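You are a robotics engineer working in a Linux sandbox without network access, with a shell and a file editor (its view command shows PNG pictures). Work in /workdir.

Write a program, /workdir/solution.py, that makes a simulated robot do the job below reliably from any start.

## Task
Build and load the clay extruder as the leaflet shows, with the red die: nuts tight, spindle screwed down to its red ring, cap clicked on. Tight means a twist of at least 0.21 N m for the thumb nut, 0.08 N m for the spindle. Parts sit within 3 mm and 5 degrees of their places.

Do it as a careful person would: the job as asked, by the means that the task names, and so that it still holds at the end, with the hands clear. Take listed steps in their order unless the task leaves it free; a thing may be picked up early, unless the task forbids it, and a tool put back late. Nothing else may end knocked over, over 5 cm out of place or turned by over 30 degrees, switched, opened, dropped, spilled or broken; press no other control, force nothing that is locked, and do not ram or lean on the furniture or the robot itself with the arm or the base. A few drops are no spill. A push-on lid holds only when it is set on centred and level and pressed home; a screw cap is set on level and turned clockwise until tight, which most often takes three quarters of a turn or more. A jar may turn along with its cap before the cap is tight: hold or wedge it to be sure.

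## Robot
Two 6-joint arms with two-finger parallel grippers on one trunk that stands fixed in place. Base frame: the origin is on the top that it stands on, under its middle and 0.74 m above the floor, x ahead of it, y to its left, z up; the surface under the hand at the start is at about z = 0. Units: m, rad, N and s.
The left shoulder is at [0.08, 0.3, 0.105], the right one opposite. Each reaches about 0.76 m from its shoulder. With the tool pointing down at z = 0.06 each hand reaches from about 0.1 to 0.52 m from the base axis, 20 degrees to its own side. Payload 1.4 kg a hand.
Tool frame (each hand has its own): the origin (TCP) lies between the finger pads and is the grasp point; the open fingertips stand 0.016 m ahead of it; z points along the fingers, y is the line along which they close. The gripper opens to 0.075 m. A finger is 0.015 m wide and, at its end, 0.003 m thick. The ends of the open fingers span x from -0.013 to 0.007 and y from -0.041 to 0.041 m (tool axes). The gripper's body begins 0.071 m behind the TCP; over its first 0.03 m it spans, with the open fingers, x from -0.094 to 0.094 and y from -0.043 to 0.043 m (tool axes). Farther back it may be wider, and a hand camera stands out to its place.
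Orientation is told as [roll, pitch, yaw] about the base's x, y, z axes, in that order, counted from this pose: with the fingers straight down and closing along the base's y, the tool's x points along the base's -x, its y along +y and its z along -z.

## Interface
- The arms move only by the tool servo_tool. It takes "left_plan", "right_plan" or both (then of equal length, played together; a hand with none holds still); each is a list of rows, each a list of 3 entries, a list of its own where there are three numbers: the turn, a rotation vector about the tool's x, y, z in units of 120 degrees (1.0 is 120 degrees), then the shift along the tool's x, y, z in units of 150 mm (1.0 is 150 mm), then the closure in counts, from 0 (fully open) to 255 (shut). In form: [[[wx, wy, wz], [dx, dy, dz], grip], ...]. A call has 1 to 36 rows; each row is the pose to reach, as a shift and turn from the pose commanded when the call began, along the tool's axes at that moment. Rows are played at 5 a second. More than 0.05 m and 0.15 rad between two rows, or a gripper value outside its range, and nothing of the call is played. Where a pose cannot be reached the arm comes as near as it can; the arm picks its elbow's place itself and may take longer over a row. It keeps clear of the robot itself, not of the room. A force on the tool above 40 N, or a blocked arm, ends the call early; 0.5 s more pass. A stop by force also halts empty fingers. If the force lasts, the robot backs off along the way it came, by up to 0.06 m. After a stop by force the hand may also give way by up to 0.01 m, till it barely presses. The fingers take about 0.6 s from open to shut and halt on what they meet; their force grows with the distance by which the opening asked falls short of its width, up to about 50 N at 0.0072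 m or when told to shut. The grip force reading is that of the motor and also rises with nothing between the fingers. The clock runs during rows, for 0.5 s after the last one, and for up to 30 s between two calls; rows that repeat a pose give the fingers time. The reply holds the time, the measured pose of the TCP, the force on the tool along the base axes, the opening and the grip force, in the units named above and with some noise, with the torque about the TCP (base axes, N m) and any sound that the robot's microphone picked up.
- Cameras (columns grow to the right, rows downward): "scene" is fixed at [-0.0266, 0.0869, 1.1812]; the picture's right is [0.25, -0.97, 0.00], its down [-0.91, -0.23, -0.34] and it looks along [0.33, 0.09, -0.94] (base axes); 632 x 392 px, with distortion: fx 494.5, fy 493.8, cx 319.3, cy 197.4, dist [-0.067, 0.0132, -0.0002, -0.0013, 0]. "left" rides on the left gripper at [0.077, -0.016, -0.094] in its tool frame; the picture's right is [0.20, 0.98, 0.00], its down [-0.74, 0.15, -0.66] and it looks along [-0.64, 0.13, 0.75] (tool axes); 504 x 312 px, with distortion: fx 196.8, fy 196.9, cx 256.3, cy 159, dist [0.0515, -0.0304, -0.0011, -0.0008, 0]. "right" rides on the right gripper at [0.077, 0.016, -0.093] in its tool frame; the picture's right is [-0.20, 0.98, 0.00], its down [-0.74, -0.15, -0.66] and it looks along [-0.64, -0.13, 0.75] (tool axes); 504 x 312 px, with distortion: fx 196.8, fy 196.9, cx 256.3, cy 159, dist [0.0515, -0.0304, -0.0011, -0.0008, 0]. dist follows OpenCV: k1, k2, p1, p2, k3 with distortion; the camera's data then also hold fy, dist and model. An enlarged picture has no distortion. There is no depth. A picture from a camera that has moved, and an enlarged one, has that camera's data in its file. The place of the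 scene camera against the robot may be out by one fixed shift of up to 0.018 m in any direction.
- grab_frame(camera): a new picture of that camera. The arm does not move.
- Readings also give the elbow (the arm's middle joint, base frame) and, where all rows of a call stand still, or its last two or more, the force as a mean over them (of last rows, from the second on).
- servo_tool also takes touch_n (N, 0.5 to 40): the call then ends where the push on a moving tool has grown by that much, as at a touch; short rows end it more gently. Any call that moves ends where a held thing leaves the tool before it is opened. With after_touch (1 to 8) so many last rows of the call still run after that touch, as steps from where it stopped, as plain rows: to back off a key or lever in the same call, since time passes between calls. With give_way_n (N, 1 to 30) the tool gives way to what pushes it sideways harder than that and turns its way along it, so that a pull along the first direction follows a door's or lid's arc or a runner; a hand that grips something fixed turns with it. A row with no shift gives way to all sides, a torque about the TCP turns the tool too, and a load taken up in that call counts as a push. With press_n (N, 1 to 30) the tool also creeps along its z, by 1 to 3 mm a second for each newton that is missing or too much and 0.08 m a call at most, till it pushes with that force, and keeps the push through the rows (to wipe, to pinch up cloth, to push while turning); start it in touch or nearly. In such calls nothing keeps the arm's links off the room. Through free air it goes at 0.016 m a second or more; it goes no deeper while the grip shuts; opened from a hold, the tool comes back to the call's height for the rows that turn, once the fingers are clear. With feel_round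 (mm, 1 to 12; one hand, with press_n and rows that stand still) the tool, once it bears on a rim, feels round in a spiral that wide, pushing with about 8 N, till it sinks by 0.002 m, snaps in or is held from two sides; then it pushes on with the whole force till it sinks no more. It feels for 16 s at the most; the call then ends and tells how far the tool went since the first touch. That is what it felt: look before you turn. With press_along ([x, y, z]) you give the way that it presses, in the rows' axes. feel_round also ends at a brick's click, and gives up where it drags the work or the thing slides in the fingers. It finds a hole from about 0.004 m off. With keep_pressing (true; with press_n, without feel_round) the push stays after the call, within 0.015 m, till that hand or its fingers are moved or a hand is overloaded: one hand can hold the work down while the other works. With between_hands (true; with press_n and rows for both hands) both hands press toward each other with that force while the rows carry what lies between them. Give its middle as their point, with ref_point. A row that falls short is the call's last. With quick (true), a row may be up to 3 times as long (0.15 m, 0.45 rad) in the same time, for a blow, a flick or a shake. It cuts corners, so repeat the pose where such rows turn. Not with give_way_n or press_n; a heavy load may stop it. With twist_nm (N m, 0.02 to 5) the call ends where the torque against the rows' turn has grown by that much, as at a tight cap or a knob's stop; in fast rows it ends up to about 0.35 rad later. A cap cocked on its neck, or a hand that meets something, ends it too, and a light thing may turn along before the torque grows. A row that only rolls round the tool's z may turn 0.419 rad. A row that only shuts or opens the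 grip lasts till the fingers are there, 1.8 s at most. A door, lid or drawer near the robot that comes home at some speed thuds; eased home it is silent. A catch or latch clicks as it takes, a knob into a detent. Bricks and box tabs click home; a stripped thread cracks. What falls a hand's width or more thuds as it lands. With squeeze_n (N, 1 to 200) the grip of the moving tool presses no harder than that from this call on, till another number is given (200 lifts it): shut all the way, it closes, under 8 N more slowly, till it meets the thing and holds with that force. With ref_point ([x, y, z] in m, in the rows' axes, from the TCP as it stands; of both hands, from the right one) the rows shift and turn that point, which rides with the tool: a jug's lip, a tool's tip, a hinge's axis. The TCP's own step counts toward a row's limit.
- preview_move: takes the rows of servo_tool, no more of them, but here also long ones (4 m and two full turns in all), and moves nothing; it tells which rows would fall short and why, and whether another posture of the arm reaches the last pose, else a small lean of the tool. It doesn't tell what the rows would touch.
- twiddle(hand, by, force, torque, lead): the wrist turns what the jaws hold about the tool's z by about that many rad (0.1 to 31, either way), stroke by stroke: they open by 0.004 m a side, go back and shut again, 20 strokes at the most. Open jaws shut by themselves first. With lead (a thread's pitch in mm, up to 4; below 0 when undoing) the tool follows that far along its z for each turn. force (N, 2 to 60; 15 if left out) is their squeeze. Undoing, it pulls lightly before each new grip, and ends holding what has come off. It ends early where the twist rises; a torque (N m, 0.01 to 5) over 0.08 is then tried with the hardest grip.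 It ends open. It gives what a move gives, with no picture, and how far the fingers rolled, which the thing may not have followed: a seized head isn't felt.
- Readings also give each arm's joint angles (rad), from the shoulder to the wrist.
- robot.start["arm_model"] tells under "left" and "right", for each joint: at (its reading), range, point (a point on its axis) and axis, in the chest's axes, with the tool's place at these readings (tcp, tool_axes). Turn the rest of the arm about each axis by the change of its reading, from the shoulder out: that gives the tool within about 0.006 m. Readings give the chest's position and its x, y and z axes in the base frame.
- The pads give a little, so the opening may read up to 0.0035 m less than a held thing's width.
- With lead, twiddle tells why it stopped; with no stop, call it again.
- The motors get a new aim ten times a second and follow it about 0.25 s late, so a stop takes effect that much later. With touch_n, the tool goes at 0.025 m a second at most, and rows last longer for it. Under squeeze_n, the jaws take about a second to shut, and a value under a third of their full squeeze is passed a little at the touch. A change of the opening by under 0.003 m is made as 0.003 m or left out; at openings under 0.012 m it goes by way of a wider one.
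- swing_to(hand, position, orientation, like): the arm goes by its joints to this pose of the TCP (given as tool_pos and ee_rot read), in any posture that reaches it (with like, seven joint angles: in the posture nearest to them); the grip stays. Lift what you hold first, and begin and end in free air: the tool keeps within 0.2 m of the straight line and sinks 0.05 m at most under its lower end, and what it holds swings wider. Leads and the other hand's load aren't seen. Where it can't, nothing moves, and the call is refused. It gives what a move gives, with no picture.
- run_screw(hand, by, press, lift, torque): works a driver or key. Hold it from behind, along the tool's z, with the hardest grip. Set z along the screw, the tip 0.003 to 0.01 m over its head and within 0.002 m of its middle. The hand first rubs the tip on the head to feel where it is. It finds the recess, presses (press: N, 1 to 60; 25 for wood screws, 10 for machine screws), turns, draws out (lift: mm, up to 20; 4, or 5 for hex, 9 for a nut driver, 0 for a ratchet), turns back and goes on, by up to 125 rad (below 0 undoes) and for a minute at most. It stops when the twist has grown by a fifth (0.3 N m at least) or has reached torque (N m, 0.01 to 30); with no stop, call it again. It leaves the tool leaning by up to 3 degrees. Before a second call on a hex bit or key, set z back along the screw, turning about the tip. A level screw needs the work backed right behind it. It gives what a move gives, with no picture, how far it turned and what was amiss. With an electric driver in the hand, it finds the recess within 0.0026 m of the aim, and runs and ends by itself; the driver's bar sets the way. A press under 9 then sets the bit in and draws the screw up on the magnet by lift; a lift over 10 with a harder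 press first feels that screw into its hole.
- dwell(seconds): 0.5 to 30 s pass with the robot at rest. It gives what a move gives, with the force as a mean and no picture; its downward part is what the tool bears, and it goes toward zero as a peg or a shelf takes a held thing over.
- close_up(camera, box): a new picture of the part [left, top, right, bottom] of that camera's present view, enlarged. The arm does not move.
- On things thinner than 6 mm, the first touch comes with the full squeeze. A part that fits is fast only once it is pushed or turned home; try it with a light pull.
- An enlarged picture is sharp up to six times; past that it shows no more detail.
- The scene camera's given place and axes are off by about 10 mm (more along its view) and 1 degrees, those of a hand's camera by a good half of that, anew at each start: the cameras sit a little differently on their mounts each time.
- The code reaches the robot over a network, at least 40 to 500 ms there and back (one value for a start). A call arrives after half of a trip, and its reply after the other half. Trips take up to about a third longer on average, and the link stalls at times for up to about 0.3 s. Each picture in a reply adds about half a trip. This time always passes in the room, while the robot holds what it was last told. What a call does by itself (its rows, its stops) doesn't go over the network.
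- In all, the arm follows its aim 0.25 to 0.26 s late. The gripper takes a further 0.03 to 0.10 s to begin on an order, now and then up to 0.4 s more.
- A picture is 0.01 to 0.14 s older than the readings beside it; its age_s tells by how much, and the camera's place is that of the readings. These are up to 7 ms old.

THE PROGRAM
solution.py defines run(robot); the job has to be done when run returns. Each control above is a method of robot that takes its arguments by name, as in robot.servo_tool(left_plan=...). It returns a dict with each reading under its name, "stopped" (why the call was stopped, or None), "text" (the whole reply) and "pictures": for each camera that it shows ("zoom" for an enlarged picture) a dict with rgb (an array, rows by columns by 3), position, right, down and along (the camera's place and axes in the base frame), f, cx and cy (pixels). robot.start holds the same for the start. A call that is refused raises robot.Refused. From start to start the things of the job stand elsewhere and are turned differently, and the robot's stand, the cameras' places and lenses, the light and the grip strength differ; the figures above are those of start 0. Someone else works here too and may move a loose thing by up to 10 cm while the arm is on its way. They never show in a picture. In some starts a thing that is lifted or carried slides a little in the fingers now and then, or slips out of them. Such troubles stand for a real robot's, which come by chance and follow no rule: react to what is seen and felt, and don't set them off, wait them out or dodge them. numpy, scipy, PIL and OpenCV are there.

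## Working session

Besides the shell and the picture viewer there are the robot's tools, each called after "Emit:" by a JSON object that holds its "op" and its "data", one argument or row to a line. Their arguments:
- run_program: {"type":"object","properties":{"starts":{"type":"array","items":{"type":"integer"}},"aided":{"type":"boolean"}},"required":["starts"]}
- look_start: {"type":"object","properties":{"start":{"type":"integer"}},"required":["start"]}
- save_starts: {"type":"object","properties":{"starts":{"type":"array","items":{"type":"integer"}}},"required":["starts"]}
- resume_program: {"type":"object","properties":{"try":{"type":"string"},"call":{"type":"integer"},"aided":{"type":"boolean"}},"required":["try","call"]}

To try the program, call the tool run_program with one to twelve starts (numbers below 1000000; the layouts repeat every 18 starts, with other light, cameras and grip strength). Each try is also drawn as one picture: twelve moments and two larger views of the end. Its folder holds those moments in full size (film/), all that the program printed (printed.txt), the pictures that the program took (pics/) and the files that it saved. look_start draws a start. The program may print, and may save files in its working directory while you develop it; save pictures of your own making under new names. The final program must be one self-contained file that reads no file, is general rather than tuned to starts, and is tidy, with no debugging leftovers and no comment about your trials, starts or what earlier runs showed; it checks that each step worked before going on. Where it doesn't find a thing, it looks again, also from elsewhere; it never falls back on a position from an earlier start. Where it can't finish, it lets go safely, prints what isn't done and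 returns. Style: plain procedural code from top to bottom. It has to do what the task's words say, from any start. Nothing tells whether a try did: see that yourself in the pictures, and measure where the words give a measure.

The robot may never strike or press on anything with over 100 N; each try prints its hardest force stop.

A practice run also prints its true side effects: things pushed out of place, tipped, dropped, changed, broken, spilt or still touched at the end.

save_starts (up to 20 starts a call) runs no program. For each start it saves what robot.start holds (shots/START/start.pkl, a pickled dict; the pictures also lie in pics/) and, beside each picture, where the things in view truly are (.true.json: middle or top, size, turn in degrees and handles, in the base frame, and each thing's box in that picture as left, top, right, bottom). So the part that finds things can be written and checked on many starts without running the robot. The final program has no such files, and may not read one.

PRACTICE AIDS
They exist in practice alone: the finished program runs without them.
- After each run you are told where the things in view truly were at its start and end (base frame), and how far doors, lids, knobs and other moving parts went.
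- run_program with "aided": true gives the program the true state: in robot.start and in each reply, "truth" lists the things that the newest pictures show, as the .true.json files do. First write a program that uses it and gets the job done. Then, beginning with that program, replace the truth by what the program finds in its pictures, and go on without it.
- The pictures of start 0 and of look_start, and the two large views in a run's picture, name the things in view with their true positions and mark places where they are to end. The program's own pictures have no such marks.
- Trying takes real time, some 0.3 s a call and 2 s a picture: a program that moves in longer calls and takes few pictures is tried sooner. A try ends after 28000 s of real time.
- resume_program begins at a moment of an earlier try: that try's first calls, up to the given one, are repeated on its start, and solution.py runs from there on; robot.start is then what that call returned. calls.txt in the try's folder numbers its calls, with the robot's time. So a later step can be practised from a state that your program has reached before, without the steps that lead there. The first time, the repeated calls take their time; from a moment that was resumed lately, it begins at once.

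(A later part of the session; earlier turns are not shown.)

```bash
cd /workdir && sed -n 620,1080p solution.py
```

```text
    box = np.r_[middle - half, middle + half].round().astype(int).tolist()
    return make_view(arm['robot'].close_up(camera=camera, box=box)['pictures']['zoom'], pose)


def likelihood(tints, colour):
    """How much these tints, counted from the table's, speak for a colour, 0 to 1."""
    table = np.exp(-.5 * ((tints / [.05, .06, .12]) ** 2).sum(-1))
    if colour == 'table':
        return table / (table + .1)
    expected = TINTS[colour] - TINTS['table']
    chroma, lightness = .04 + .17 * norm(expected[:2]), .15 if colour in ('steel', 'mirror', 'brass') else .075
    own = np.exp(-.5 * (((tints - expected) / [chroma, chroma, lightness]) ** 2).sum(-1))
    return own / (own + table + .1)


def plan_view(view, height):
    """The view's tints laid on the grid at this height, counted from the table's; far off where nothing is seen."""
    flat = pixels(view, np.dstack([GRID, np.full(GRID.shape[:2], height)]))
    seen = ((flat > 0) & (flat < view['size'] - 1)).all(-1)
    tints = sample(view['tint'], np.clip(flat, -1, 9999))
    table = seen & (abs(GRID - [.35, 0]) < [.25, .6]).all(-1)
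    return np.where(seen[..., None], tints - np.median(tints[table], 0) if table.any() else 9, 9)


def footprint(kind, pose):
    """The colours that a thing shows from above, cell by cell, and the height at which it shows most."""
    reach = int(norm(apply(pose, corners(SHAPES[kind]))[:, :2], axis=1).max() / CELL) + 6
    cells = np.stack(np.meshgrid(*[np.arange(-reach, reach + 1)] * 2, indexing='ij'), -1)
    above = dict(pose=shift(z=10) @ spin(0, np.pi), f=10 / CELL, centre=np.zeros(2))
    depth, colour = first_hit(above, cells.reshape(-1, 2) * [1, -1], [(SHAPES[kind], pose)])
    return colour.reshape(cells.shape[:2]), 10 - np.median(depth[np.isfinite(depth)])


def candidates(view, kind, count, allowed, ground):
    """The likeliest poses of a kind of thing in the allowed cells: by its colours from above, with table or ground round it."""
    lying = LYING.get(kind, np.eye(4))
    colours, height = footprint(kind, lying)
    tints = plan_view(view, height)
    body = (colours != 'table').astype(np.uint8)
    masks = {name: colours == name for name in set(colours.ravel()) if (colours == name).sum() > 8}
    masks['table'] = cv2.dilate(body, np.ones((11, 11))) - cv2.dilate(body, np.ones((5, 5)))
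    chances = {name: np.float32(likelihood(tints, name)) for name in masks}
    chances['table'] = np.maximum(chances['table'], ground * (1 - np.max(list(chances.values()), 0)))
    yaws, scores = np.arange(0, SYMMETRY.get(kind, .1), np.radians(10)), []
    for yaw in yaws:
        turn = cv2.getRotationMatrix2D((len(body) // 2,) * 2, np.degrees(yaw), 1)
        sums = {name: cv2.filter2D(chances[name], -1, cv2.warpAffine(np.float32(mask), turn, body.shape),
                                   borderType=cv2.BORDER_CONSTANT) for name, mask in masks.items()}
        scores.append(sums.pop('table') / masks['table'].sum() * sum(sums.values()) / body.sum())
    best, found = np.max(scores, 0) * allowed, []
    while len(found) < count and best.max() > .12:
        cell = np.unravel_index(best.argmax(), best.shape)
        found.append(shift(*GRID[cell]) @ spin(2, yaws[np.argmax([score[cell] for score in scores])]) @ lying)
        best[norm(GRID - GRID[cell], axis=-1) < .025] = 0
    return found


def agreement(view, solids, pose, others=()):
    """How well a body's colours at this pose match the view, 0 to 1; NaN if it is mostly hidden."""
    flat = pixels(view, apply(pose, corners(solids)))
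    room = .3 * np.ptp(flat, axis=0).max()
    low, high = np.maximum(flat.min(0) - room, 0), np.minimum(flat.max(0) + room, view['size'] - 1)
    spots = np.stack(np.meshgrid(*np.linspace(low, high, 40).T), -1).reshape(-1, 2)
    (depth, colour), (hiding, _) = first_hit(view, spots, [(solids, pose)]), first_hit(view, spots, others)
    own, table = (colour != 'table') & (depth < hiding), np.isinf(depth) & np.isinf(hiding)
    inside = ((flat > 0) & (flat < view['size'])).all(1).mean()
    if (depth < hiding).sum() * inside < .45 * np.isfinite(depth).sum() or min(own.sum(), table.sum()) < 10:
        return np.nan
    tints = sample(view['tint'], spots[None])[0]
    strange = norm((tints - TINTS['table']) * [1, 1, .3], axis=1)
    tints = tints - np.median(tints[table & (strange <= np.median(strange[table]))], 0)
    return sum(likelihood(tints[own & (colour == name)], name).sum() for name in set(colour[own])) / own.sum()


def bodies(things, but=None):
    return [(SHAPES[thing['kind']], thing['pose']) for thing in things if thing is not but]


def in_view(arm, camera, but=None):
    """The bodies that may hide a thing from this camera or stand behind it."""
    known = bodies([thing for thing in arm['things'] if thing['kind'] not in BULKY], but)
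    if camera != 'scene':
        return known + [(hand_shape(reading(arm, 'finger_gap')), tool_now(arm))]
    for side in [dict(arm, hand=hand, foot=foot_of(hand)) for hand in ('left', 'right')]:
        known += zip([*LINKS, hand_shape(reading(side, 'finger_gap'))], side['foot'] @ np.array(links(motors(side))))
    return known


def slot_along_y(view, pose):
    """The die's pose, turned so that its y axis runs along the slot: the darkest line across the boss."""
    poses = pose @ spin(2, np.radians(np.arange(-90, 90, 1.)))
    line = [(x, y, .016) for x in (-.0015, 0, .0015) for y in np.linspace(-.012, .012, 25)]
    lightness = sample(view['smooth'], np.array([pixels(view, apply(turned, line)) for turned in poses])).mean((1, 2))
    return poses[gaussian_filter1d(lightness, 4, mode='wrap').argmin()]


def on_table(view, kind, pose, low=0., high=0.):
    """The pose made level and moved along the line of sight until the thing rests on a top between these heights."""
    lying, eye = LYING.get(kind, np.eye(4)), view['pose'][:3, 3]
    foot = pose @ inverse(lying)
    place = eye + (foot[:3, 3] - eye) * (eye[2] - np.clip(foot[2, 3], low, high)) / (eye[2] - foot[2, 3])
    return shift(*place) @ spin(2, heading(foot)) @ lying


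def measure(arm, camera, kind, guess, doubt, listed=None, give=0.):
    """Fits a thing within doubt of the guess. Returns its pose and the quality: 0 to 1, or NaN if it is hidden.

    It is taken to rest on the table, whose height may be out by the give, unless it has fallen against another thing
    and fits clearly better raised or tilted.
    """
    shape, others, thing = SHAPES[kind], in_view(arm, camera, listed), dict(kind=kind, pose=guess)
    view = look(arm, camera, apply(guess, corners(shape)), doubt + .008)
    if view is None:
        return guess, np.nan

    def fitted(start, height, tilt):
        spread = [doubt + .002, doubt + .002, height, tilt, tilt, .15 if kind in SYMMETRY else 1e-3]
        found = fit(view, shape, start, spread, others, search=doubt)
        found = fit(view, shape, found['pose'], spread, others, search=.003)
        if listed or kind == 'bag':
            found = fit(dict(view, lenient=.6), shape, found['pose'], spread, others)
        return found['pose'], found['score'] * agreement(view, shape, found['pose'], others) * min(1, found['count'] / 25)

    fits = []
    for slide, turn in [(0, 0)] + [(0, -.1), (0, .1)] * (kind in SYMMETRY) + SLIDES * (kind in LONG):
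        start = nudged(on_table(view, kind, guess, -give, give) @ shift(slide), np.r_[0, 0, 0, 0, 0, turn], middle_of(thing))
        pose, quality = fitted(start, .015 if camera == 'scene' else .002, .01)
        fits.append((on_table(view, kind, pose, -give, give), quality))
        if not quality < .55:
            break
    if upright(kind) in arm['fallen'] and (covered([thing]) & covered([other for other in arm['things'] if other is not listed])).any():
        for start in [guess] + [on_table(view, kind, guess, top, top) for top in (.006, .016, .033, .05)]:
            pose, quality = fitted(start, .008, .2)
            if apply(pose, corners(shape))[:, 2].min() > -.004 and quality > SEEN + .15:
                fits.append((pose, quality - .15))
    pose, quality = max(fits, key=lambda found: np.nan_to_num(found[1], nan=SEEN))
    return slot_along_y(view, pose) if kind == 'die' else pose, quality


def covered(things):
    """The cells of the grid that these things cover."""
    taken = np.zeros(GRID.shape[:2], np.uint8)
    for solids, pose in bodies(things):
        cells = (apply(pose, corners(solids))[:, :2] - GRID[0, 0]) / CELL
        cv2.fillConvexPoly(taken, cv2.convexHull(np.int32(cells[:, ::-1])), 1)
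    return taken > 0


def within_reach(arm, kind):
    """The cells beside the robot's feet and mast at which a thing is near enough to the shoulder on the stand's side to matter."""
    sides = [np.sign(thing['pose'][1, 3]) for thing in arm['things'] if thing['kind'] == 'stand'] or [-1, 1]
    near = np.min([norm(GRID - [.06, .3 * side], axis=-1) for side in sides], 0) < (.76 if kind in BULKY else .66)
    return near & (abs(abs(GRID) - [.06, .3]) > [.04, .1]).any(-1) & (norm(GRID, axis=-1) > .055)


def find_leaflet(view, allowed):
    """The leaflet leans back from its foot: an edge as long as its width, before the wall, with white behind it and none before."""
    white = np.float32(likelihood(plan_view(view, 0), 'white') > .4)
    cells, yaws, scores = np.mgrid[-120:121, -120:121] * CELL, np.radians(np.arange(-30, 31, 2)), []
    for yaw in yaws:
        behind, along = np.tensordot(spin(2, -yaw)[:2, :2], cells, 1)
        edge = np.sign(behind) * (abs(behind) < .02) * np.where(abs(along) < .212, 1, -(abs(along) < .29).astype(int))
        face = (abs(behind - .11) < .03) & (abs(along) < .12)
        template = np.float32(edge * CELL ** 2 / (.02 * .424) + .5 * face / face.sum())
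        scores.append(cv2.filter2D(white, -1, template) * allowed * (abs(GRID[..., 0] - .5) < .2))
    turn, *cell = np.unravel_index(np.argmax(scores), np.shape(scores))
    pose = shift(*GRID[tuple(cell)]) @ spin(2, yaws[turn]) @ spin(1, np.radians(35))
    return [dict(kind='leaflet', pose=pose)] if np.max(scores) > .9 else []


def bare_table(view):
    """Points of the table that this view shows with nothing near them."""
    bare = cv2.blur(np.float32(likelihood(plan_view(view, 0), 'table') > .5), (28, 28))[::8, ::8] > .93
    return np.c_[GRID[::8, ::8][bare], np.zeros(bare.sum())]


def missing(arm):
    kinds = [upright(thing['kind']) for thing in arm['things']]
    return {kind: count - kinds.count(kind) for kind, count in COUNTS.items() if kinds.count(kind) < count}


def list_found(arm, thing):
    """Lists a thing in place of a doubted one. If it lies where that was missed, it is only hard to see there."""
    kind = upright(thing['kind'])
    arm['things'].append(thing)
    away = [norm((other['pose'] - thing['pose'])[:2, 3]) if upright(other['kind']) == kind else np.inf for other in arm['doubted']]
    thing['faint'] = min(away, default=np.inf) < .012
    arm['doubted'] = [other for other, distance in zip(arm['doubted'], away)
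                      if np.isinf(distance) or (kind in missing(arm) and distance > .03)]


def pick_out(arm, camera, view, kind, count):
    """Lists up to so many things of a kind that this view shows. One that has fallen may lie on its side, or on another thing."""
    cover, found = covered(arm['things']), []
    ways = [(kind, ~cover, False)]
    if kind in arm['fallen']:
        ways += [(tipped, ~cover, False) for tipped in TIPPED if upright(tipped) == kind] + [(kind, cover, cover)]
    for way, cells, ground in ways:
        fits = []
        for guess in candidates(view, way, count + 3, cells & within_reach(arm, kind), ground):
            fits.append(measure(arm, camera, way, guess, .03 if kind in ('stand', 'bag') else .01))
            if sum(quality > .45 for _, quality in fits) >= count:
                break
        found += [(quality - .1 * (way in TIPPED), dict(kind=way, pose=pose)) for pose, quality in fits if quality > SEEN]
    for _, thing in sorted(found, key=lambda item: -item[0]):
        if kind in missing(arm) and all(distance_to(solids, pose, middle_of(thing)) > .003 for solids, pose in bodies(arm['things'])):
            list_found(arm, thing)


def scan(arm, camera):
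    """Adds to the list of things those that are missing from it and that this camera shows now."""
    view = look(arm, camera)
    if camera == 'scene':
        arm['bare'] = np.vstack([arm['bare'], bare_table(view)])
    for kind, count in missing(arm).items():
        if kind != 'leaflet':
            pick_out(arm, camera, view, kind, count)
        elif camera == 'scene':
            arm['things'] += find_leaflet(view, within_reach(arm, kind))


# ---------------------------------------------------------------- keeping clear of things

GUARD = [rod('black', 33, 0, 78)]  # round the seated barrel, which a brush would cock
CARRY = .05  # the height at which parts are carried over the table
HAND_BALLS = np.array([(x, y, -91, 20) for x in (-74, -54, -34, -14) for y in (-23, 0, 23)]
                      + [(-44, 0, -125, 35), (-44, 0, -150, 35), (20, 0, -112, 11), (42, 0, -112, 11), (62, 0, -108, 11)]) / 1000


def finger_balls(gap):
    balls = []
    for z in (14.5, 8, 0, -11, -24, -37, -50, -60, -69):
        low, high, thick = [np.interp(-z, *np.array(FINGER).T[[0, i]] * [[-1], [1]]) for i in (1, 2, 3)]
        for x in np.linspace(low + thick / 2, high - thick / 2, 4):
            balls += [(x, side * (500 * gap + thick / 2), z, thick / 2) for side in (-1, 1)]
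    return np.array(balls) / 1000


def filling(solids, pose):
    """Balls (x, y, z, radius) that roughly fill a body."""
    balls = []
    for part in solids:
        radius = np.clip(part['half'].min(), .005, .012)
        axes = [np.linspace(-1, 1, int(2 * half / radius / 1.5) + 1) * max(half - radius, 0) for half in part['half']]
        centres = np.stack(np.meshgrid(*axes), -1).reshape(-1, 3)
        if part['radius']:
            centres[:, :2] /= np.maximum(norm(centres[:, :2], axis=1) / max(part['radius'] - radius, 1e-4), 1)[:, None]
        if part['half'][2] > .001:
            balls += [(*centre, radius) for centre in apply(pose, centres + part['middle'])]
    return np.array(balls)


def tool_balls(arm, gap, held=None):
    """The hand, with the thing that it holds, as balls in the tool's frame."""
    balls = [finger_balls(gap), HAND_BALLS, [(.083, -.017 * np.sign(arm['foot'][1, 3]), -.102, .02)]]
    return np.vstack(balls + ([filling(SHAPES[held['kind']], held['pose'])] if held else []))


def in_the_way(arm, but=None):
    """The bodies to keep clear of; a thing that was not seen again counts until it is found."""
    return bodies(arm['things'] + arm['doubted'], but) + [(GUARD, barrel['pose']) for barrel in seated(arm, 'barrel')]


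def distance_to(solids, pose, points):
    """Distance of points from a body, negative inside."""
    local, nearest = apply(inverse(pose), points), np.inf
    for part in solids:
        if part['half'][2] > .001:
            x, y, z = np.moveaxis(abs(local - part['middle']) - part['half'] + np.array([1, 1, 0]) * part['radius'], -1, 0)
            flat = np.hypot(np.maximum(x, 0), np.maximum(y, 0)) + np.minimum(np.maximum(x, y), 0) - part['radius']
            nearest = np.minimum(nearest, np.hypot(np.maximum(flat, 0), np.maximum(z, 0)) + np.minimum(np.maximum(flat, z), 0))
    return nearest


def clearance(arm, joints, balls, obstacles, floor=0.):
    """For rows of joint angles, the room between the arm and the obstacles, the table at that floor, and the robot itself."""
    joints = np.atleast_2d(joints)
    reached = leeway(arm, joints) > .02
    room = np.full(len(joints), -1.)
    if not reached.any():
        return room
    upper, fore, wrist, tool = [base_of(arm) @ link for link in links(joints[reached])]

    def placed(link, local):
        return np.array(local)[:, :3] @ link[:, :3, :3].transpose(0, 2, 1) + link[:, None, :3, 3]

    hand = np.concatenate([placed(tool, balls), placed(wrist, [(0, 0, 0), (0, 0, -WRIST), (.05, 0, -WRIST)])], 1)
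    points = np.concatenate([hand, placed(fore, [(x, 0, .06) for x in (.04, .09, .14, .19)])], 1)
    radii = np.r_[balls[:, 3], [.045] * 3, [.035] * 4]
    height = points[..., 2] - radii
    nearest = radii + np.minimum(height - floor, 5 * height + .012)
    for solids, pose in obstacles:
        near = norm(points - pose[:3, 3], axis=-1) < norm(corners(solids), axis=1).max() + .12
        nearest[near] = np.minimum(nearest[near], distance_to(solids, pose, points[near]))
    itself = np.minimum(distance_to(MAST, np.eye(4), points), distance_to(FOOT, arm['foot'], points))
    folded = norm(hand[:, :, None] - placed(upper, [(0, 0, z) for z in (.06, .12, .18)])[:, None], axis=-1).min(-1) - .038
    itself = np.min([(itself - radii).min(1), (folded - radii[:-4]).min(1), norm(fore[:, :2, 3], axis=1) - .12], 0)
    room[reached] = np.minimum((nearest - radii).min(1), 2.5 * itself)  # the robot's own place is known better
    for barred in arm['barred']:
        room[reached] = np.minimum(room[reached], .2 * (norm(joints[reached] - barred, axis=1) - .15))
    return room


def hazard(arm, joints):
    """How badly a held part would land from here: from high up, tilted, or on other things."""
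    if not arm['held']:
        return np.zeros(joints.shape[:-1])
    kind, parts = arm['held']['kind'], tool_at(arm, joints) @ arm['held']['pose']
    tilt = np.arccos(np.clip(parts[..., 2, 2], -1, 1)) * (kind not in LYING)
    open_table = cv2.distanceTransform(np.uint8(~covered(arm['things'])), cv2.DIST_L2, 3) * CELL
    above_things = np.clip(2 - open_table[cells_of(parts[..., :2, 3])] / .025, 0, 1)
    return np.maximum(parts[..., 2, 3] - CARRY, 0) / .025 + tilt / .1 + 3 * above_things


def waypoints(arm, start, goal, spread):
    """Random joint angles round the way from start to goal; most of them keep a held part level and low."""
    dice, count = arm['dice'], 300
    joints = start + dice.choice(np.linspace(0, 1, 5), (count, 1)) * (goal - start) + dice.normal(0, spread, (count, 6))
    if not arm['held']:
        return joints
    parts = tool_at(arm, joints) @ arm['held']['pose']
    if arm['held']['kind'] not in LYING:
        parts[:, :3, :3] = spin(2, np.arctan2(parts[:, 1, 0], parts[:, 0, 0]))[:, :3, :3]
    parts[:, 2, 3] = CARRY + dice.choice([0, 0, 0, .02, .05, .1, .15], count)
    return np.where(dice.random((count, 1)) < spread / 3, joints, joints_for(arm, parts @ inverse(arm['held']['pose'])))


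def route(arm, goal, balls, obstacles, margin):
    """Joint waypoints to the goal that keep the margin, except near ends that lie closer. None if there is no way."""
    low, high = limits(arm)
    ends = np.clip([joints_now(arm), goal], low + .025, high - .025)
    room, tools = clearance(arm, ends, balls, obstacles) - .003, tool_at(arm, ends)

    def clear(rows, floor=0.):
        away = norm(tool_at(arm, rows)[:, None, :3, 3] - tools[:, :3, 3], axis=-1)
        allowed = np.maximum(room + .2 * np.maximum(away - .035, 0), away - .07)
        return clearance(arm, rows, balls, obstacles, floor) > np.minimum(margin, allowed.min(1))

    exits = joints_for(arm, np.array([leaned(arm, shift(z=up) @ tool @ shift(z=-back)) for tool in tools
                                      for up, back in ((.025, 0), (.06, 0), (.1, 0), (0, .05), (0, .1))]))
    nodes, tested = np.vstack([ends, exits[clear(exits)]]), {}
    for spread, neighbours in ((.15 if arm['held'] else 0, 999), (.25, 40), (.3, 24), (.4, 16), (.6, 8)):
        if spread:
            fresh = np.vstack([waypoints(arm, *ends, spread * share) for share in (1, 2)])
            nodes = np.vstack([nodes, arm['dice'].permutation(fresh[clear(fresh, .01 if arm['held'] else .06)])[:60]])
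        steps = nodes[:, None] - nodes
        risk = hazard(arm, np.array([nodes + share * steps for share in (.15, .5, .85)])).mean(0)
        lengths = norm(steps * [2, 2, 2, 1, 1, .5], axis=-1)
        for (a, b), free in tested.items():
            lengths[a, b] = lengths[a, b] if free else np.inf
        near = lengths.argsort(1).argsort(1) <= neighbours
        lengths = np.where(near | near.T, lengths * (1 + risk) + .2, np.inf)
        for _ in range(200):
            before = dijkstra(lengths, indices=1, return_predecessors=True)[1]
            path = [0]
            while path[-1] > -1 and path[-1] != 1:
                path.append(before[path[-1]])
            if path[-1] != 1:
                break
            for a, b in zip(path, path[1:]):
                if (a, b) not in tested:
                    tested[a, b] = tested[b, a] = clear(np.array(divide(nodes[a], nodes[b], .012, .06))).all()
                if not tested[a, b]:
                    lengths[a, b] = lengths[b, a] = np.inf
                    break
            else:
                return list(nodes[path[1:]])
    return None


def travel(arm, goal, margin=.025):
    """Moves through free air to these joint angles, at half the speed with a part in the hand."""
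    if leeway(arm, goal) < 0:
        raise Setback('a pose is out of reach')
    balls, pace = tool_balls(arm, reading(arm, 'finger_gap'), arm['held']), (.02, .06) if arm['held'] else (.04, .12)
    for share in (1, .5, .3):
        path = route(arm, goal, balls, in_the_way(arm), margin * share)
        if path:
            aims = [motors(arm)] + list(motors_for(arm, np.array(path)))
            stopped = follow(arm, [row for a, b in zip(aims, aims[1:]) for row in divide(a, b, *pace)])
            if stopped:
                raise Setback(f'the arm was stopped on its way ({stopped})')
            return
    raise Setback('there is no clear way for the arm')


def leaned(arm, tool, point=(0, 0, 0)):
    """The tool's pose, leaned about one of its points no more than the wrist needs: ahead, or outward off to the side."""
    pivot = apply(tool, point)
    outward = np.arctan2(*(pivot - arm['foot'][:3, 3])[1::-1])
    hinge = shift(*pivot) @ spin(2, outward - np.clip(outward, -.55, .55))
    options = hinge @ spin(1, -np.arange(0, 1.2, .01)) @ inverse(hinge) @ tool
    return options[np.argmax(leeway(arm, joints_for(arm, options)) > .03)]


def plumb(arm, tool, start, end):
    """Moves the hand straight up or down, from one height above this pose to another."""
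    heights = np.linspace(start, end, int(abs(end - start) / .012) + 2)[1:]
    return follow(arm, aims_for(arm, [leaned(arm, shift(z=z) @ tool) for z in heights]))


def rise(arm, height):
    return plumb(arm, tool_now(arm), 0, height)


def parked(arm, swing=1.9):
    """The arm swung to its own side with the hand high; it is drawn in when it points at the table."""
    shoulder = 0 if swing > 1.5 else -.45
    return np.array([swing * np.sign(arm['foot'][1, 3]), shoulder, 1 - shoulder, 1.3, 0, 0])


# ---------------------------------------------------------------- calibrating the arm on the stand

TYPICAL, SPREAD = [np.concatenate([entry[i] for entry in ERRORS.values()]).astype(float) for i in (0, 1)]
STAND_MIDDLE = np.array([0, 0, .06])
STAND_MARKS = np.array([(x, y, z, 1) for y in (-POST, POST) for x, z in ((-.05, 0), (.05, 0), (0, .05), (0, .17))])


def with_errors(arm, vector):
    cuts = np.cumsum([len(value) for value, _ in ERRORS.values()])[:-1]
    return dict(arm, errors=dict(zip(ERRORS, np.split(vector, cuts))))


def stand_seen(arm, first, angles, ways):
    """Where the hand camera has the stand, first taken to be at that pose, for rows of motor angles."""
    x, y, yaw = arm['errors']['stand']
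    return inverse(tool_at(arm, true_joints(arm, angles, ways)) @ mount_of(arm)) @ first @ shift(x, y) @ spin(2, yaw)


def differences(poses, others):
    return np.concatenate([(poses - others)[..., :3, :] @ np.append(STAND_MIDDLE, 1), rotvec(poses @ inverse(others))], -1)


def next_viewpoint(arm, first, estimate, doubt, margin):
    """Of many clear poses that show the stand, the joint angles that tell most about the errors."""
    dice, count = arm['dice'], 4000
    towards = np.arctan2(*(stand_of(arm)[:2, 3] - arm['foot'][:2, 3])[::-1])
    cameras = (shift(*apply(stand_of(arm), [0, 0, .08])) @ spin(2, towards + dice.uniform(-1.4, 1.4, count))
               @ spin(1, np.pi / 2 + dice.uniform(.2, 1.2, count)) @ spin(2, -np.pi / 2 + dice.uniform(-1, 1, count)))
    cameras[:, :3, 3] -= cameras[:, :3, 2] * dice.uniform(.2, .38, (count, 1))
    cameras = cameras @ spin(0, dice.uniform(-.5, -.2, count)) @ spin(1, dice.uniform(-.4, .4, count))
    marks = inverse(cameras) @ stand_of(arm) @ STAND_MARKS.T
    above_fingers = (abs(marks[:, :2] / marks[:, 2:3] + [[0], [.42]]) < [[1.1], [.33]]).all(1)
    cameras = cameras[above_fingers.mean(1) > .6]
    options = joints_for(arm, cameras @ inverse(mount_of(arm)))
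    options = options[leeway(arm, options) > .12][:250]
    options = options[clearance(arm, options, tool_balls(arm, .075), in_the_way(arm), floor=.06) > margin]
    if not len(options):
        raise Setback('there is no clear view of the stand')
    angles = motors_for(arm, options)
    seen = np.array([stand_seen(with_errors(arm, estimate + change), first, angles, 0) for change in np.eye(len(estimate) + 1, len(estimate), -1) * 1e-5])
    slopes = differences(seen[1:], seen[0]).transpose(1, 2, 0) / 1e-5 / np.array([.001] * 3 + [.003] * 3)[:, None]
    gain = np.linalg.slogdet(np.eye(6) + slopes @ doubt @ slopes.transpose(0, 2, 1))[1]
    best = np.argmax(gain - .5 * norm(options - joints_now(arm), axis=1))
    return options[best], np.sqrt(np.diag(slopes[best] @ doubt @ slopes[best].T)[:3].max()) / 1000


def sight_stand(arm, doubt):
    """The stand as the hand camera shows it now, or None."""
    guess, shape = stand_of(arm), SHAPES['stand']
    view = look(arm, arm['hand'], apply(guess, corners(shape)), doubt + .01)
```

```bash
cd /workdir && sed -n 1080,1500p solution.py
```

```text
    view = look(arm, arm['hand'], apply(guess, corners(shape)), doubt + .01)
    if view is None:
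        return None
    others, pivot = in_view(arm, arm['hand'], arm['stand']), apply(guess, STAND_MIDDLE)
    along = (pivot - view['pose'][:3, 3]) / norm(pivot - view['pose'][:3, 3])
    fits = []
    for depth in np.array([0, -.4, .4, -.8, .8]) * doubt:
        found = fit(view, shape, shift(*along * depth) @ guess, [doubt] * 3 + [2 * doubt] * 3, others[-1:], doubt)
        found = fit(view, shape, found['pose'], [.02] * 3 + [.06] * 3, others[-1:], .003)
        fits.append(fit(view, shape, found['pose'], [.02] * 3 + [.06] * 3, others, pivot=apply(found['pose'], STAND_MIDDLE)))
        if fits[-1]['score'] > .75:
            break
    best = max(fits, key=lambda found: found['score'])
    if best['score'] < .62 or best['count'] < 80:
        return None
    whiten = np.linalg.cholesky(inverse(inverse(best['weight']) + np.diag(np.square([.0004] * 3 + [.0015] * 3)))).T
    return dict(angles=motors(arm), way=arm['way'], camera=view['pose'], pose=best['pose'], whiten=whiten)


def sight_fingers(arm):
    """The TCP in the hand camera's frame, by the outline of the fingertips, or None."""
    tool, shape = tool_now(arm), hand_shape(reading(arm, 'finger_gap'))[1:]
    view = look(arm, arm['hand'], apply(tool, [(0, -.06, 0), (0, .06, 0)]))
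    found = fit(view, shape, tool, [.008] * 3 + [.003] * 3, search=.012, pivot=tool[:3, 3])
    found = fit(dict(view, lenient=.6), shape, found['pose'], [.004] * 3 + [.003] * 3, pivot=found['pose'][:3, 3])
    return apply(inverse(view['pose']), found['pose'][:3, 3]) if found['score'] > .85 else None


def stand_of(arm):
    return arm['stand']['pose']


def calibrate(arm, wanted=14):
    """Estimates the arm's errors and the stand's pose from views of it and of the fingertips; the scene's things move along."""
    first, estimate, doubt, sights, tips = stand_of(arm), TYPICAL, np.diag(SPREAD ** 2), [], []

    def misfit(vector):
        batch = {key: np.array([sight[key] for sight in sights]) for key in sights[0]}
        model = with_errors(arm, vector)
        expected = batch['camera'] @ stand_seen(model, first, batch['angles'], batch['way'])
        miss = (batch['whiten'] @ differences(expected, batch['pose'])[..., None])[..., 0]
        reach = (inverse(mount_of(model))[:3, 3] - np.median(tips, 0)) / [.0003, .0004, .0006] if tips else []
        return np.r_[(miss / (1 + (miss ** 2).sum(1, keepdims=True) / 20) ** .25).ravel(), reach, (vector - TYPICAL) / SPREAD]

    for _ in range(2 * wanted):
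        margin = .07 if len(sights) < 2 else .04
        joints, unsure = next_viewpoint(arm, first, estimate, doubt, margin)
        travel(arm, joints, margin)
        call(arm, 'dwell', seconds=.5)
        sight, tip = sight_stand(arm, min(2 * unsure + .005, .07)), sight_fingers(arm)
        if tip is not None:
            tips.append(tip)
        if sight:
            sights.append(sight)
            solved = least_squares(misfit, estimate, x_scale=SPREAD, max_nfev=30)
            estimate, doubt = solved.x, inverse(solved.jac.T @ solved.jac)
            arm['errors'] = with_errors(arm, estimate)['errors']
            x, y, yaw = arm['errors']['stand']
            correction = first @ shift(x, y) @ spin(2, yaw) @ inverse(stand_of(arm))
            arm['scene'], arm['bare'] = correction @ arm['scene'], apply(correction, arm['bare'])
            for thing in arm['things']:
                thing['pose'] = correction @ thing['pose']
        if len(sights) == wanted:
            return
    if len(sights) < wanted / 2:
        raise Setback('the hand camera does not show the stand well')


# ---------------------------------------------------------------- choosing how to hold a part

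# width between the fingers, height of the contact and of the fingertips (mm); squeeze (N); leans that suit the seat (degrees)
GRIPS = dict(die=(45, 12.8, 9.3, 45, (-14, -12, -10)), barrel=(57, 80, 75, 45, range(4, 33, 4)),
             slug=(42, 24, 18, 4, range(0, 37, 4)), piston=(22, 27, 21, 30, range(0, 37, 4)),
             crosshead=(32, 7, 1.5, 45, range(-28, 29, 4)), nut=(30, 11, 4, 40, range(30, 43, 4)),
             spindle=(28, 65, 55, 45, range(44, 61, 4)),
             handle=(28, 12.5, 7.5, 40, range(32, 53, 4)), cap=(22, 10, 4, 40, range(28, 49, 4)))
GRIPS.update({'tipped barrel': (57, 48, 38, 45), 'tipped slug': (42, 17, 7, 4), 'tipped piston': (22, 27, 17, 30),
              'tipped nut': (30, 11, 3, 40), 'tipped cap': (22, 10, 3, 40)})
ALL_ROUND, BOTH_WAYS = np.radians(np.arange(-180, 180, 15)), np.array([0, np.pi])
# The directions in which the fingers may close on a part, on the table and at its seat, where they are not free.
TABLE_YAWS = dict(dict.fromkeys(TIPPED, BOTH_WAYS), die=BOTH_WAYS, crosshead=BOTH_WAYS, handle=BOTH_WAYS,
                  spindle=np.add.outer(BOTH_WAYS, np.radians([0, -8, 8, -16, 16])).ravel())
SEAT_YAWS = dict(die=BOTH_WAYS, barrel=BOTH_WAYS, crosshead=BOTH_WAYS, handle=np.radians([-46, 46]))
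# How far above its seat a part is still free, and how far above it the straight way down begins.
FREE = dict(die=(.007, .11), barrel=(.009, .03), slug=(.016, .031), piston=(.022, .034), crosshead=(.009, .012),
            nut=(.011, .022), spindle=(.008, .019), handle=(.032, .04), cap=(.012, .02))
ROOM = .012


def grip_pose(kind, yaw, lean):
    """The tool's pose on a part, in the part's frame, for one yaw or an array of them."""
    _, contact, tip = np.array(GRIPS[kind][:3]) / 1000
    overlap = contact - tip if kind in LYING else (contact - tip - .006 * abs(np.sin(lean))) / np.cos(lean)
    return shift(z=contact) @ spin(2, yaw) @ spin(1, -lean) @ DOWNWARD @ shift(z=overlap - .016)


def open_gap(kind):
    """The gap for going down over a part; at the die the fingertips are to land on the flange."""
    return GRIPS[kind][0] / 1000 + (.007 if kind == 'die' else .016)


def hover_back(kind):
    """How far back along its axis the tool stands to look at a part before it takes it."""
    return .026 + (height_of(kind) - GRIPS[kind][2] / 1000 if kind not in LYING else .026)


def ease(arm, paths, gap, obstacles):
    """For paths of tool poses, how much room they leave in the worst place, up to ROOM; joint limits count too."""
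    joints = joints_for(arm, paths)
    score = np.minimum(leeway(arm, joints).min(1) * .1 - .003, ROOM)
    reached = score > 0
    if reached.any():
        room = clearance(arm, joints[reached].reshape(-1, 6), tool_balls(arm, gap), obstacles, floor=-.008)
        score[reached] = np.minimum(score[reached], room.reshape(reached.sum(), -1).min(1))
    return score


def pick_ease(arm, kind, tools, obstacles):
    """The ease of taking a part with the tool at each of these poses."""
    paths = np.stack([tools @ shift(z=-hover_back(kind)), tools @ shift(z=-hover_back(kind) / 2), tools, shift(z=.028) @ tools], 1)
    return ease(arm, paths, open_gap(kind), obstacles) - .001 * abs(np.nan_to_num(joints_for(arm, tools)[:, 4:])).sum(1)


def best_pick(arm, thing, lean):
    """The easiest yaw at which to take a thing with this lean, after its ease."""
    kind = thing['kind']
    yaws = TABLE_YAWS.get(kind, ALL_ROUND)
    score = pick_ease(arm, kind, thing['pose'] @ grip_pose(kind, yaws, lean), in_the_way(arm, thing))
    score -= .01 * abs(wrapped(yaws, np.pi)) * (kind in LYING)
    return score.max(), yaws[score.argmax()]


def best_seat(arm, thing, seat, lean):
    """The easiest yaw at which to bring a thing to its seat with this lean, after its ease."""
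    kind, obstacles = thing['kind'], in_the_way(arm, thing)
    yaws = SEAT_YAWS.get(kind, ALL_ROUND)
    tools = seat @ grip_pose(kind, yaws, lean)
    paths = np.stack([shift(z=FREE[kind][0]) @ tools, shift(z=.004) @ tools], 1)
    score = ease(arm, paths, GRIPS[kind][0] / 1000 - .006, obstacles) - .002 * abs(np.nan_to_num(joints_for(arm, tools)[:, 4:])).sum(1)
    return score.max(), yaws[score.argmax()]


def choose_grip(arm, thing, seat):
    """The lean and yaw for taking a thing, and the yaw at its seat, that suit both places best. None if none does."""
    choices, leans = [], np.radians(GRIPS[thing['kind']][4])
    seats = [best_seat(arm, thing, seat, lean) for lean in leans]
    for lean, (giving, seat_yaw) in zip(leans, seats):
        taking, yaw = best_pick(arm, thing, lean)
        if taking > .002 and giving >= min(0, max(seats)[0]):
            choices.append((min(taking, giving) + .3 * max(taking, giving) - .004 * abs(lean), lean, yaw, seat_yaw))
    return max(choices)[1:] if choices else None


def either_end_up(kind):
    """The turns that leave a part as it is: a tipped barrel or slug may be stood on either end."""
    flip = shift(z=height_of(kind)) @ spin(1, np.pi)
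    return [np.eye(4), flip] if kind in ('tipped barrel', 'tipped slug') else [np.eye(4)]


def free_spots(arm, kind, but=None):
    """Poses on bare table, clear of the other things, at which a part may be laid down."""
    reach = norm(arm['bare'][:, :2] - arm['foot'][:2, 3], axis=1)
    spots, lying = arm['bare'][(reach > .15) & (reach < .46) & (arm['bare'][:, 0] > .04)], LYING.get(upright(kind), np.eye(4))
    bare = np.zeros(GRID.shape[:2], np.uint8)
    bare[cells_of(arm['bare'][:, :2])] = 1
    room = cv2.distanceTransform(cv2.dilate(bare, np.ones((11, 11))), cv2.DIST_L2, 3)[cells_of(spots[:, :2])] * CELL + .03
    room = np.min([room] + [distance_to(solids, pose, spots + [0, 0, .003]) for solids, pose in in_the_way(arm, but)], 0)
    room -= norm(apply(lying, corners(SHAPES[kind]))[:, :2], axis=1).max()
    spots = spots[room > min(.03, np.sort(room)[-10:].min() - 1e-6)]
    return np.array([shift(*spot) @ spin(2, yaw) @ lying @ flip for spot in arm['dice'].permutation(spots)[:40]
                     for yaw in ALL_ROUND[::2] for flip in either_end_up(kind)])


def odd_grips(kind):
    """Tool poses on a part that serve to move it on the table, and by how much each is less good than a plain one."""
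    places = [(0, TABLE_YAWS.get(kind, ALL_ROUND) if kind != 'die' else ALL_ROUND)]
    if kind == 'crosshead':
        places += [(x, BOTH_WAYS) for x in (-.036, -.018, .018, .036)]
    elif kind == 'handle':
        places += [(0, BOTH_WAYS + skew) for skew in (-.5, -.25, .25, .5)]
        places += [(x, BOTH_WAYS + skew) for x in (-.052, .052) for skew in (-.35, 0, .35)]
    leans = np.radians(np.arange(-48, 67, 6))
    if kind in LYING:
        leans = np.radians(np.outer([1, -1], np.arange(34, 59, 4) if kind in TIPPED else np.arange(46, 119, 6))).ravel()
    grips = [(flip @ shift(x) @ grip, .04 * abs(x) + .002 * abs(wrapped(yaw, np.pi)) * (kind in SYMMETRY)) for x, yaws in places
             for lean in leans for yaw, grip in zip(yaws, grip_pose(kind, yaws, lean)) for flip in either_end_up(kind)]
    if kind == 'spindle':  # by the faces of its collar, beside the shaft
        grips += [(shift(z=.065) @ spin(1, tilt) @ spin(2, lean) @ spin(1, np.pi / 2) @ spin(2, yaw) @ shift(z=-.0235), .005)
                  for tilt in (0, .14) for lean in np.radians(np.arange(-54, 55, 9)) for yaw in BOTH_WAYS + np.pi / 2]
    return np.array([grip for grip, _ in grips]), np.array([cost for _, cost in grips])


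def choose_detour(arm, thing, seat=None):
    """The ease of moving a thing, the grip, and a spot to lay it down at from which it can go to its seat, if one is given."""
    kind, obstacles = thing['kind'], in_the_way(arm, thing)
    (grips, costs), spots = odd_grips(kind), free_spots(arm, kind, thing)
    taking, retaking = pick_ease(arm, kind, thing['pose'] @ grips, obstacles), np.full(len(spots), ROOM)
    if seat is not None and kind not in TIPPED:
        seats = sorted(((best_seat(arm, thing, seat, lean)[0], lean) for lean in np.radians(GRIPS[kind][4])), reverse=True)
        retaking = np.max([np.minimum(giving + .004, pick_ease(arm, kind, spots @ grip_pose(kind, yaw, lean), obstacles))
                           for giving, lean in seats[:6:2] for yaw in BOTH_WAYS], 0)
    choices, order = [], np.argsort(costs - taking)
    for i in order[:20] if kind in TIPPED else order[:12:2]:
        laying = pick_ease(arm, kind, spots @ grips[i], obstacles)
        spot = np.minimum(laying, retaking).argmax()
        worse, better = sorted([taking[i], min(laying[spot], retaking[spot])])
        choices.append((worse + .3 * better - costs[i], min(taking[i], laying[spot]), i, spot))
    _, room, i, spot = max(choices)
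    return room, grips[i], spots[spot]


def choose_move(arm, thing, seat):
    """What to move, with which grip and where to, for a thing that cannot go straight to its seat: itself or a neighbour."""
    room, grip, spot = choose_detour(arm, thing, seat)
    if room < .003:
        neighbours = [(distance_to(SHAPES[other['kind']], other['pose'], middle_of(thing)), i, other)
                      for i, other in enumerate(loose(arm)) if other['kind'] in GRIPS and other is not thing]
        for _, _, other in sorted(neighbour for neighbour in neighbours if neighbour[0] < .08):
            aside = choose_detour(arm, other)
            if aside[0] > room + .002:
                return other, *aside[1:]
    if room < -.003:
        raise Setback(f'the {thing["kind"]} lies where the fingers cannot take it')
    return thing, grip, spot


# ---------------------------------------------------------------- taking a part from the table

def loose(arm, kind=None):
    return [thing for thing in arm['things'] if not thing.get('seated') and thing['kind'] not in ('stand', 'leaflet')
            and kind in (None, upright(thing['kind']))]


def seated(arm, kind):
    return [thing for thing in arm['things'] if thing.get('seated') and thing['kind'] == kind]


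def list_seated(arm, kind, seat):
    arm['things'].append(dict(kind=kind, pose=seat, seated=True))
    return arm['things'][-1]


def is_listed(arm, thing):
    return any(other is thing for other in arm['things'])


def forget(arm, thing):
    arm['things'] = [other for other in arm['things'] if other is not thing]


def doubt_place(arm, thing):
    if is_listed(arm, thing):
        forget(arm, thing)
        arm['doubted'].append(thing)


def point_camera(arm, point, near, far):
    """Points the open hand at a point from this range of distances, with nothing in the camera's way. Returns whether it could."""
    way, lean, roll, back = arm['dice'].uniform([-np.pi, 0, -np.pi, near], [np.pi, 1.05, np.pi, far], (6000, 4)).T
    tools = shift(*point) @ spin(2, way) @ spin(1, -lean) @ spin(2, roll) @ DOWNWARD
    tools[:, :3, 3] -= back[:, None] * tools[:, :3, 2]
    tools = tools[leeway(arm, joints_for(arm, tools)) > .08][:500]
    if not len(tools):
        return False
    joints, sights = joints_for(arm, tools), (tools @ mount_of(arm))[:, :3, 3] - point
    lines = point + np.linspace(.15, 1, 12)[:, None, None] * sights
    beside = np.min([distance_to(solids, pose, lines) for solids, pose in in_the_way(arm) + [(MAST, np.eye(4))]], 0)
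    slant = np.arccos(sights[:, 2] / norm(sights, axis=1))
    cost = abs(joints[:, 4:]).sum(1) + 5 * norm(sights, axis=1) + 5 * np.maximum(slant - .8, 0) + 30 * np.maximum(.04 - beside, 0).sum(0)
    room = clearance(arm, joints, tool_balls(arm, .075), in_the_way(arm), floor=.07)
    best = np.argmax(np.minimum(room, .035) - .003 * cost - (room < .012))
    if room[best] >= .012:
        travel(arm, joints[best])
        set_gap(arm, .075)
    return room[best] >= .012


def overlook(arm, point):
    """Looks at a place on the table from well above everything, and checks what lies round it."""
    if point_camera(arm, np.r_[point[:2], .03], .11, .2):
        for thing in loose(arm):
            if norm((middle_of(thing) - point)[:2]) < .16:
                check(arm, thing, .012)
        scan(arm, arm['hand'])


def check(arm, thing, doubt, give=0.):
    """Measures a loose thing anew, and doubts it if it is plainly not there. Returns whether its place can be relied on."""
    pose, quality = measure(arm, arm['hand'], thing['kind'], thing['pose'], doubt, thing, give)
    if quality > SEEN:
        thing['pose'] = pose
    elif thing.get('faint') and not quality < SEEN / 5:
        return True
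    elif quality <= SEEN:
        doubt_place(arm, thing)
    return quality > SEEN


def search(arm, kind, count=1):
    """A loose part of this kind, once so many are listed: found by the scene camera, else by the hand camera."""
    def lacking():
        return len(loose(arm, kind)) < count

    if lacking():
        scan(arm, arm['hand'])
    for swing in (1.9, 0):
        if lacking():
            travel(arm, parked(arm, swing))
            scan(arm, 'scene')
    for reach, angles in ((.36, (0, .6, -.6, 1.2, -1.2)), (.17, (-1, 0, 1)), (.55, (.9, .45, 0, -.45, -.9))):
        for angle in angles:
            if lacking():
                overlook(arm, apply(arm['foot'] @ spin(2, angle), [reach, 0, 0]) + arm['dice'].uniform(-.04, .04, 3))
    if lacking():
        arm['fallen'].add(kind)
        raise Setback(f'the {kind} is not to be found')
    return loose(arm, kind)[0]


def is_holding(arm):
    """Whether the fingers' gap suits the held part; the handle's knobs and the faces of the spindle's collar are narrower."""
    kind, by_faces = arm['held']['kind'], abs(arm['held']['pose'][1, 2]) > .7
    return -.006 - .008 * (kind == 'handle') < reading(arm, 'finger_gap') - GRIPS[kind][0] / 1000 + .014 * by_faces < .003


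def measure_held(arm):
    """Measures how the part sits between the fingers."""
    held, tool = arm['held'], tool_now(arm)
    if not is_holding(arm):
        raise Setback(f'the {held["kind"]} is no longer between the fingers')
    shape, guess = SHAPES[held['kind']], tool @ held['pose']
    view = look(arm, arm['hand'], apply(guess, corners(shape)), .008)
    axes = np.kron(np.eye(2), tool[:3, :3])
    spread = axes @ np.diag(np.square([.003, .001, .003, .015, .04 if held['kind'] in LYING else .08, .015])) @ axes.T
    others, pivot, fits = in_view(arm, arm['hand']), apply(tool, [0, 0, .011]), []
    for slide, swung in [(0, swung) for swung in (0, -.15, .15, -.3, .3)] + SLIDES * (held['kind'] in LONG):
        start = nudged(guess @ shift(slide), np.r_[0, 0, 0, swung * tool[:3, 1]], pivot)
        found = fit(view, shape, start, spread, others, .006, pivot)
        fits.append(fit(dict(view, lenient=.6), shape, found['pose'], spread, others, pivot=pivot))
        if fits[-1]['score'] > .75:
            break
    found = max(fits, key=lambda found: found['score'] + .08 * (found is fits[0]))
    if found['score'] > .6:
        held['pose'] = inverse(tool) @ found['pose']
    return found


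def grasp(arm, thing, grip):
    """Goes over a thing, looks again and takes it with the tool at this pose on it. Returns False if it is not where it was."""
    kind, expected = thing['kind'], thing['pose']
    set_gap(arm, open_gap(kind))
    travel(arm, joints_for(arm, expected @ grip @ shift(z=-hover_back(kind))))
    if not check(arm, thing, .008, .003):
        doubt_place(arm, thing)
        return False
    if kind not in TABLE_YAWS:
        thing['pose'] = thing['pose'] @ spin(2, heading(inverse(thing['pose']) @ expected))
    if norm((thing['pose'] - expected)[:3, 3]) > .008 or norm(rotvec(inverse(expected) @ thing['pose'])) > .2:
        return False
    goal = thing['pose'] @ grip
    glide(arm, goal @ shift(z=-hover_back(kind) + .02))
    settle(arm, goal @ shift(z=-hover_back(kind) + .02), .002)
    glide(arm, goal)
    settle(arm, goal, .001, 5)
    set_gap(arm, 0, squeeze_n=GRIPS[kind][3])
    arm['held'] = dict(kind=kind, pose=inverse(tool_now(arm)) @ thing['pose'])
    if not is_holding(arm):
        arm['barred'] = arm['barred'][-2:] + [joints_now(arm)]
        doubt_place(arm, thing)
        let_go(arm, open_gap(kind), hover_back(kind))
        raise Setback(f'the fingers have missed the {kind}')
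    forget(arm, thing)
    glide(arm, shift(z=.025) @ tool_now(arm))
    measure_held(arm)
    return True


def let_go(arm, gap, back):
    """Opens the fingers and draws them back along the tool's axis."""
    arm['held'] = None
    set_gap(arm, gap)
    glide(arm, tool_now(arm) @ shift(z=-back))


def lay_down(arm, goal):
    """Lays the held part on the table, with the tool at this pose."""
    kind = arm['held']['kind']
    goal = shift(z=-apply(goal @ arm['held']['pose'], corners(SHAPES[kind]))[:, 2].min()) @ goal
    travel(arm, joints_for(arm, shift(z=.025) @ goal))
    glide(arm, shift(z=.004) @ goal)
    glide(arm, shift(z=-.001) @ goal)
    laid, lying = dict(kind=upright(kind), pose=tool_now(arm) @ arm['held']['pose']), LYING.get(upright(kind), np.eye(4))
    yaw = np.arctan2(*laid['pose'][1::-1, 2]) if laid['kind'] in LYING else heading(laid['pose'])
    laid['pose'] = shift(*middle_of(laid)[:2]) @ spin(2, yaw) @ lying
    let_go(arm, open_gap(kind), hover_back(kind))
    arm['things'].insert(0, laid)
    check(arm, laid, .008)


def put_aside(arm):
    """Lays the held part on a free spot of the table."""
    kind, spots = arm['held']['kind'], free_spots(arm, arm['held']['kind'])
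    tools = np.vstack([spots @ spin(2, yaw) @ inverse(arm['held']['pose']) for yaw in BOTH_WAYS])
    lay_down(arm, tools[pick_ease(arm, kind, tools, in_the_way(arm)).argmax()])


def take(arm, kind, seat):
    """Takes a part of this kind so that it can go to the seat. Returns the yaw that it is to have there."""
    thing = None
    for _ in range(8):
        last, thing = thing, search(arm, kind)
        if thing is not last:
            overlook(arm, middle_of(thing))
        if not is_listed(arm, thing):
            continue
        choice = thing['kind'] not in TIPPED and choose_grip(arm, thing, seat)
        if choice:
            lean, yaw, seat_yaw = choice
            if grasp(arm, thing, grip_pose(kind, yaw, lean)):
                arm['held']['pose'] = arm['held']['pose'] @ spin(2, yaw)
                return seat_yaw
```

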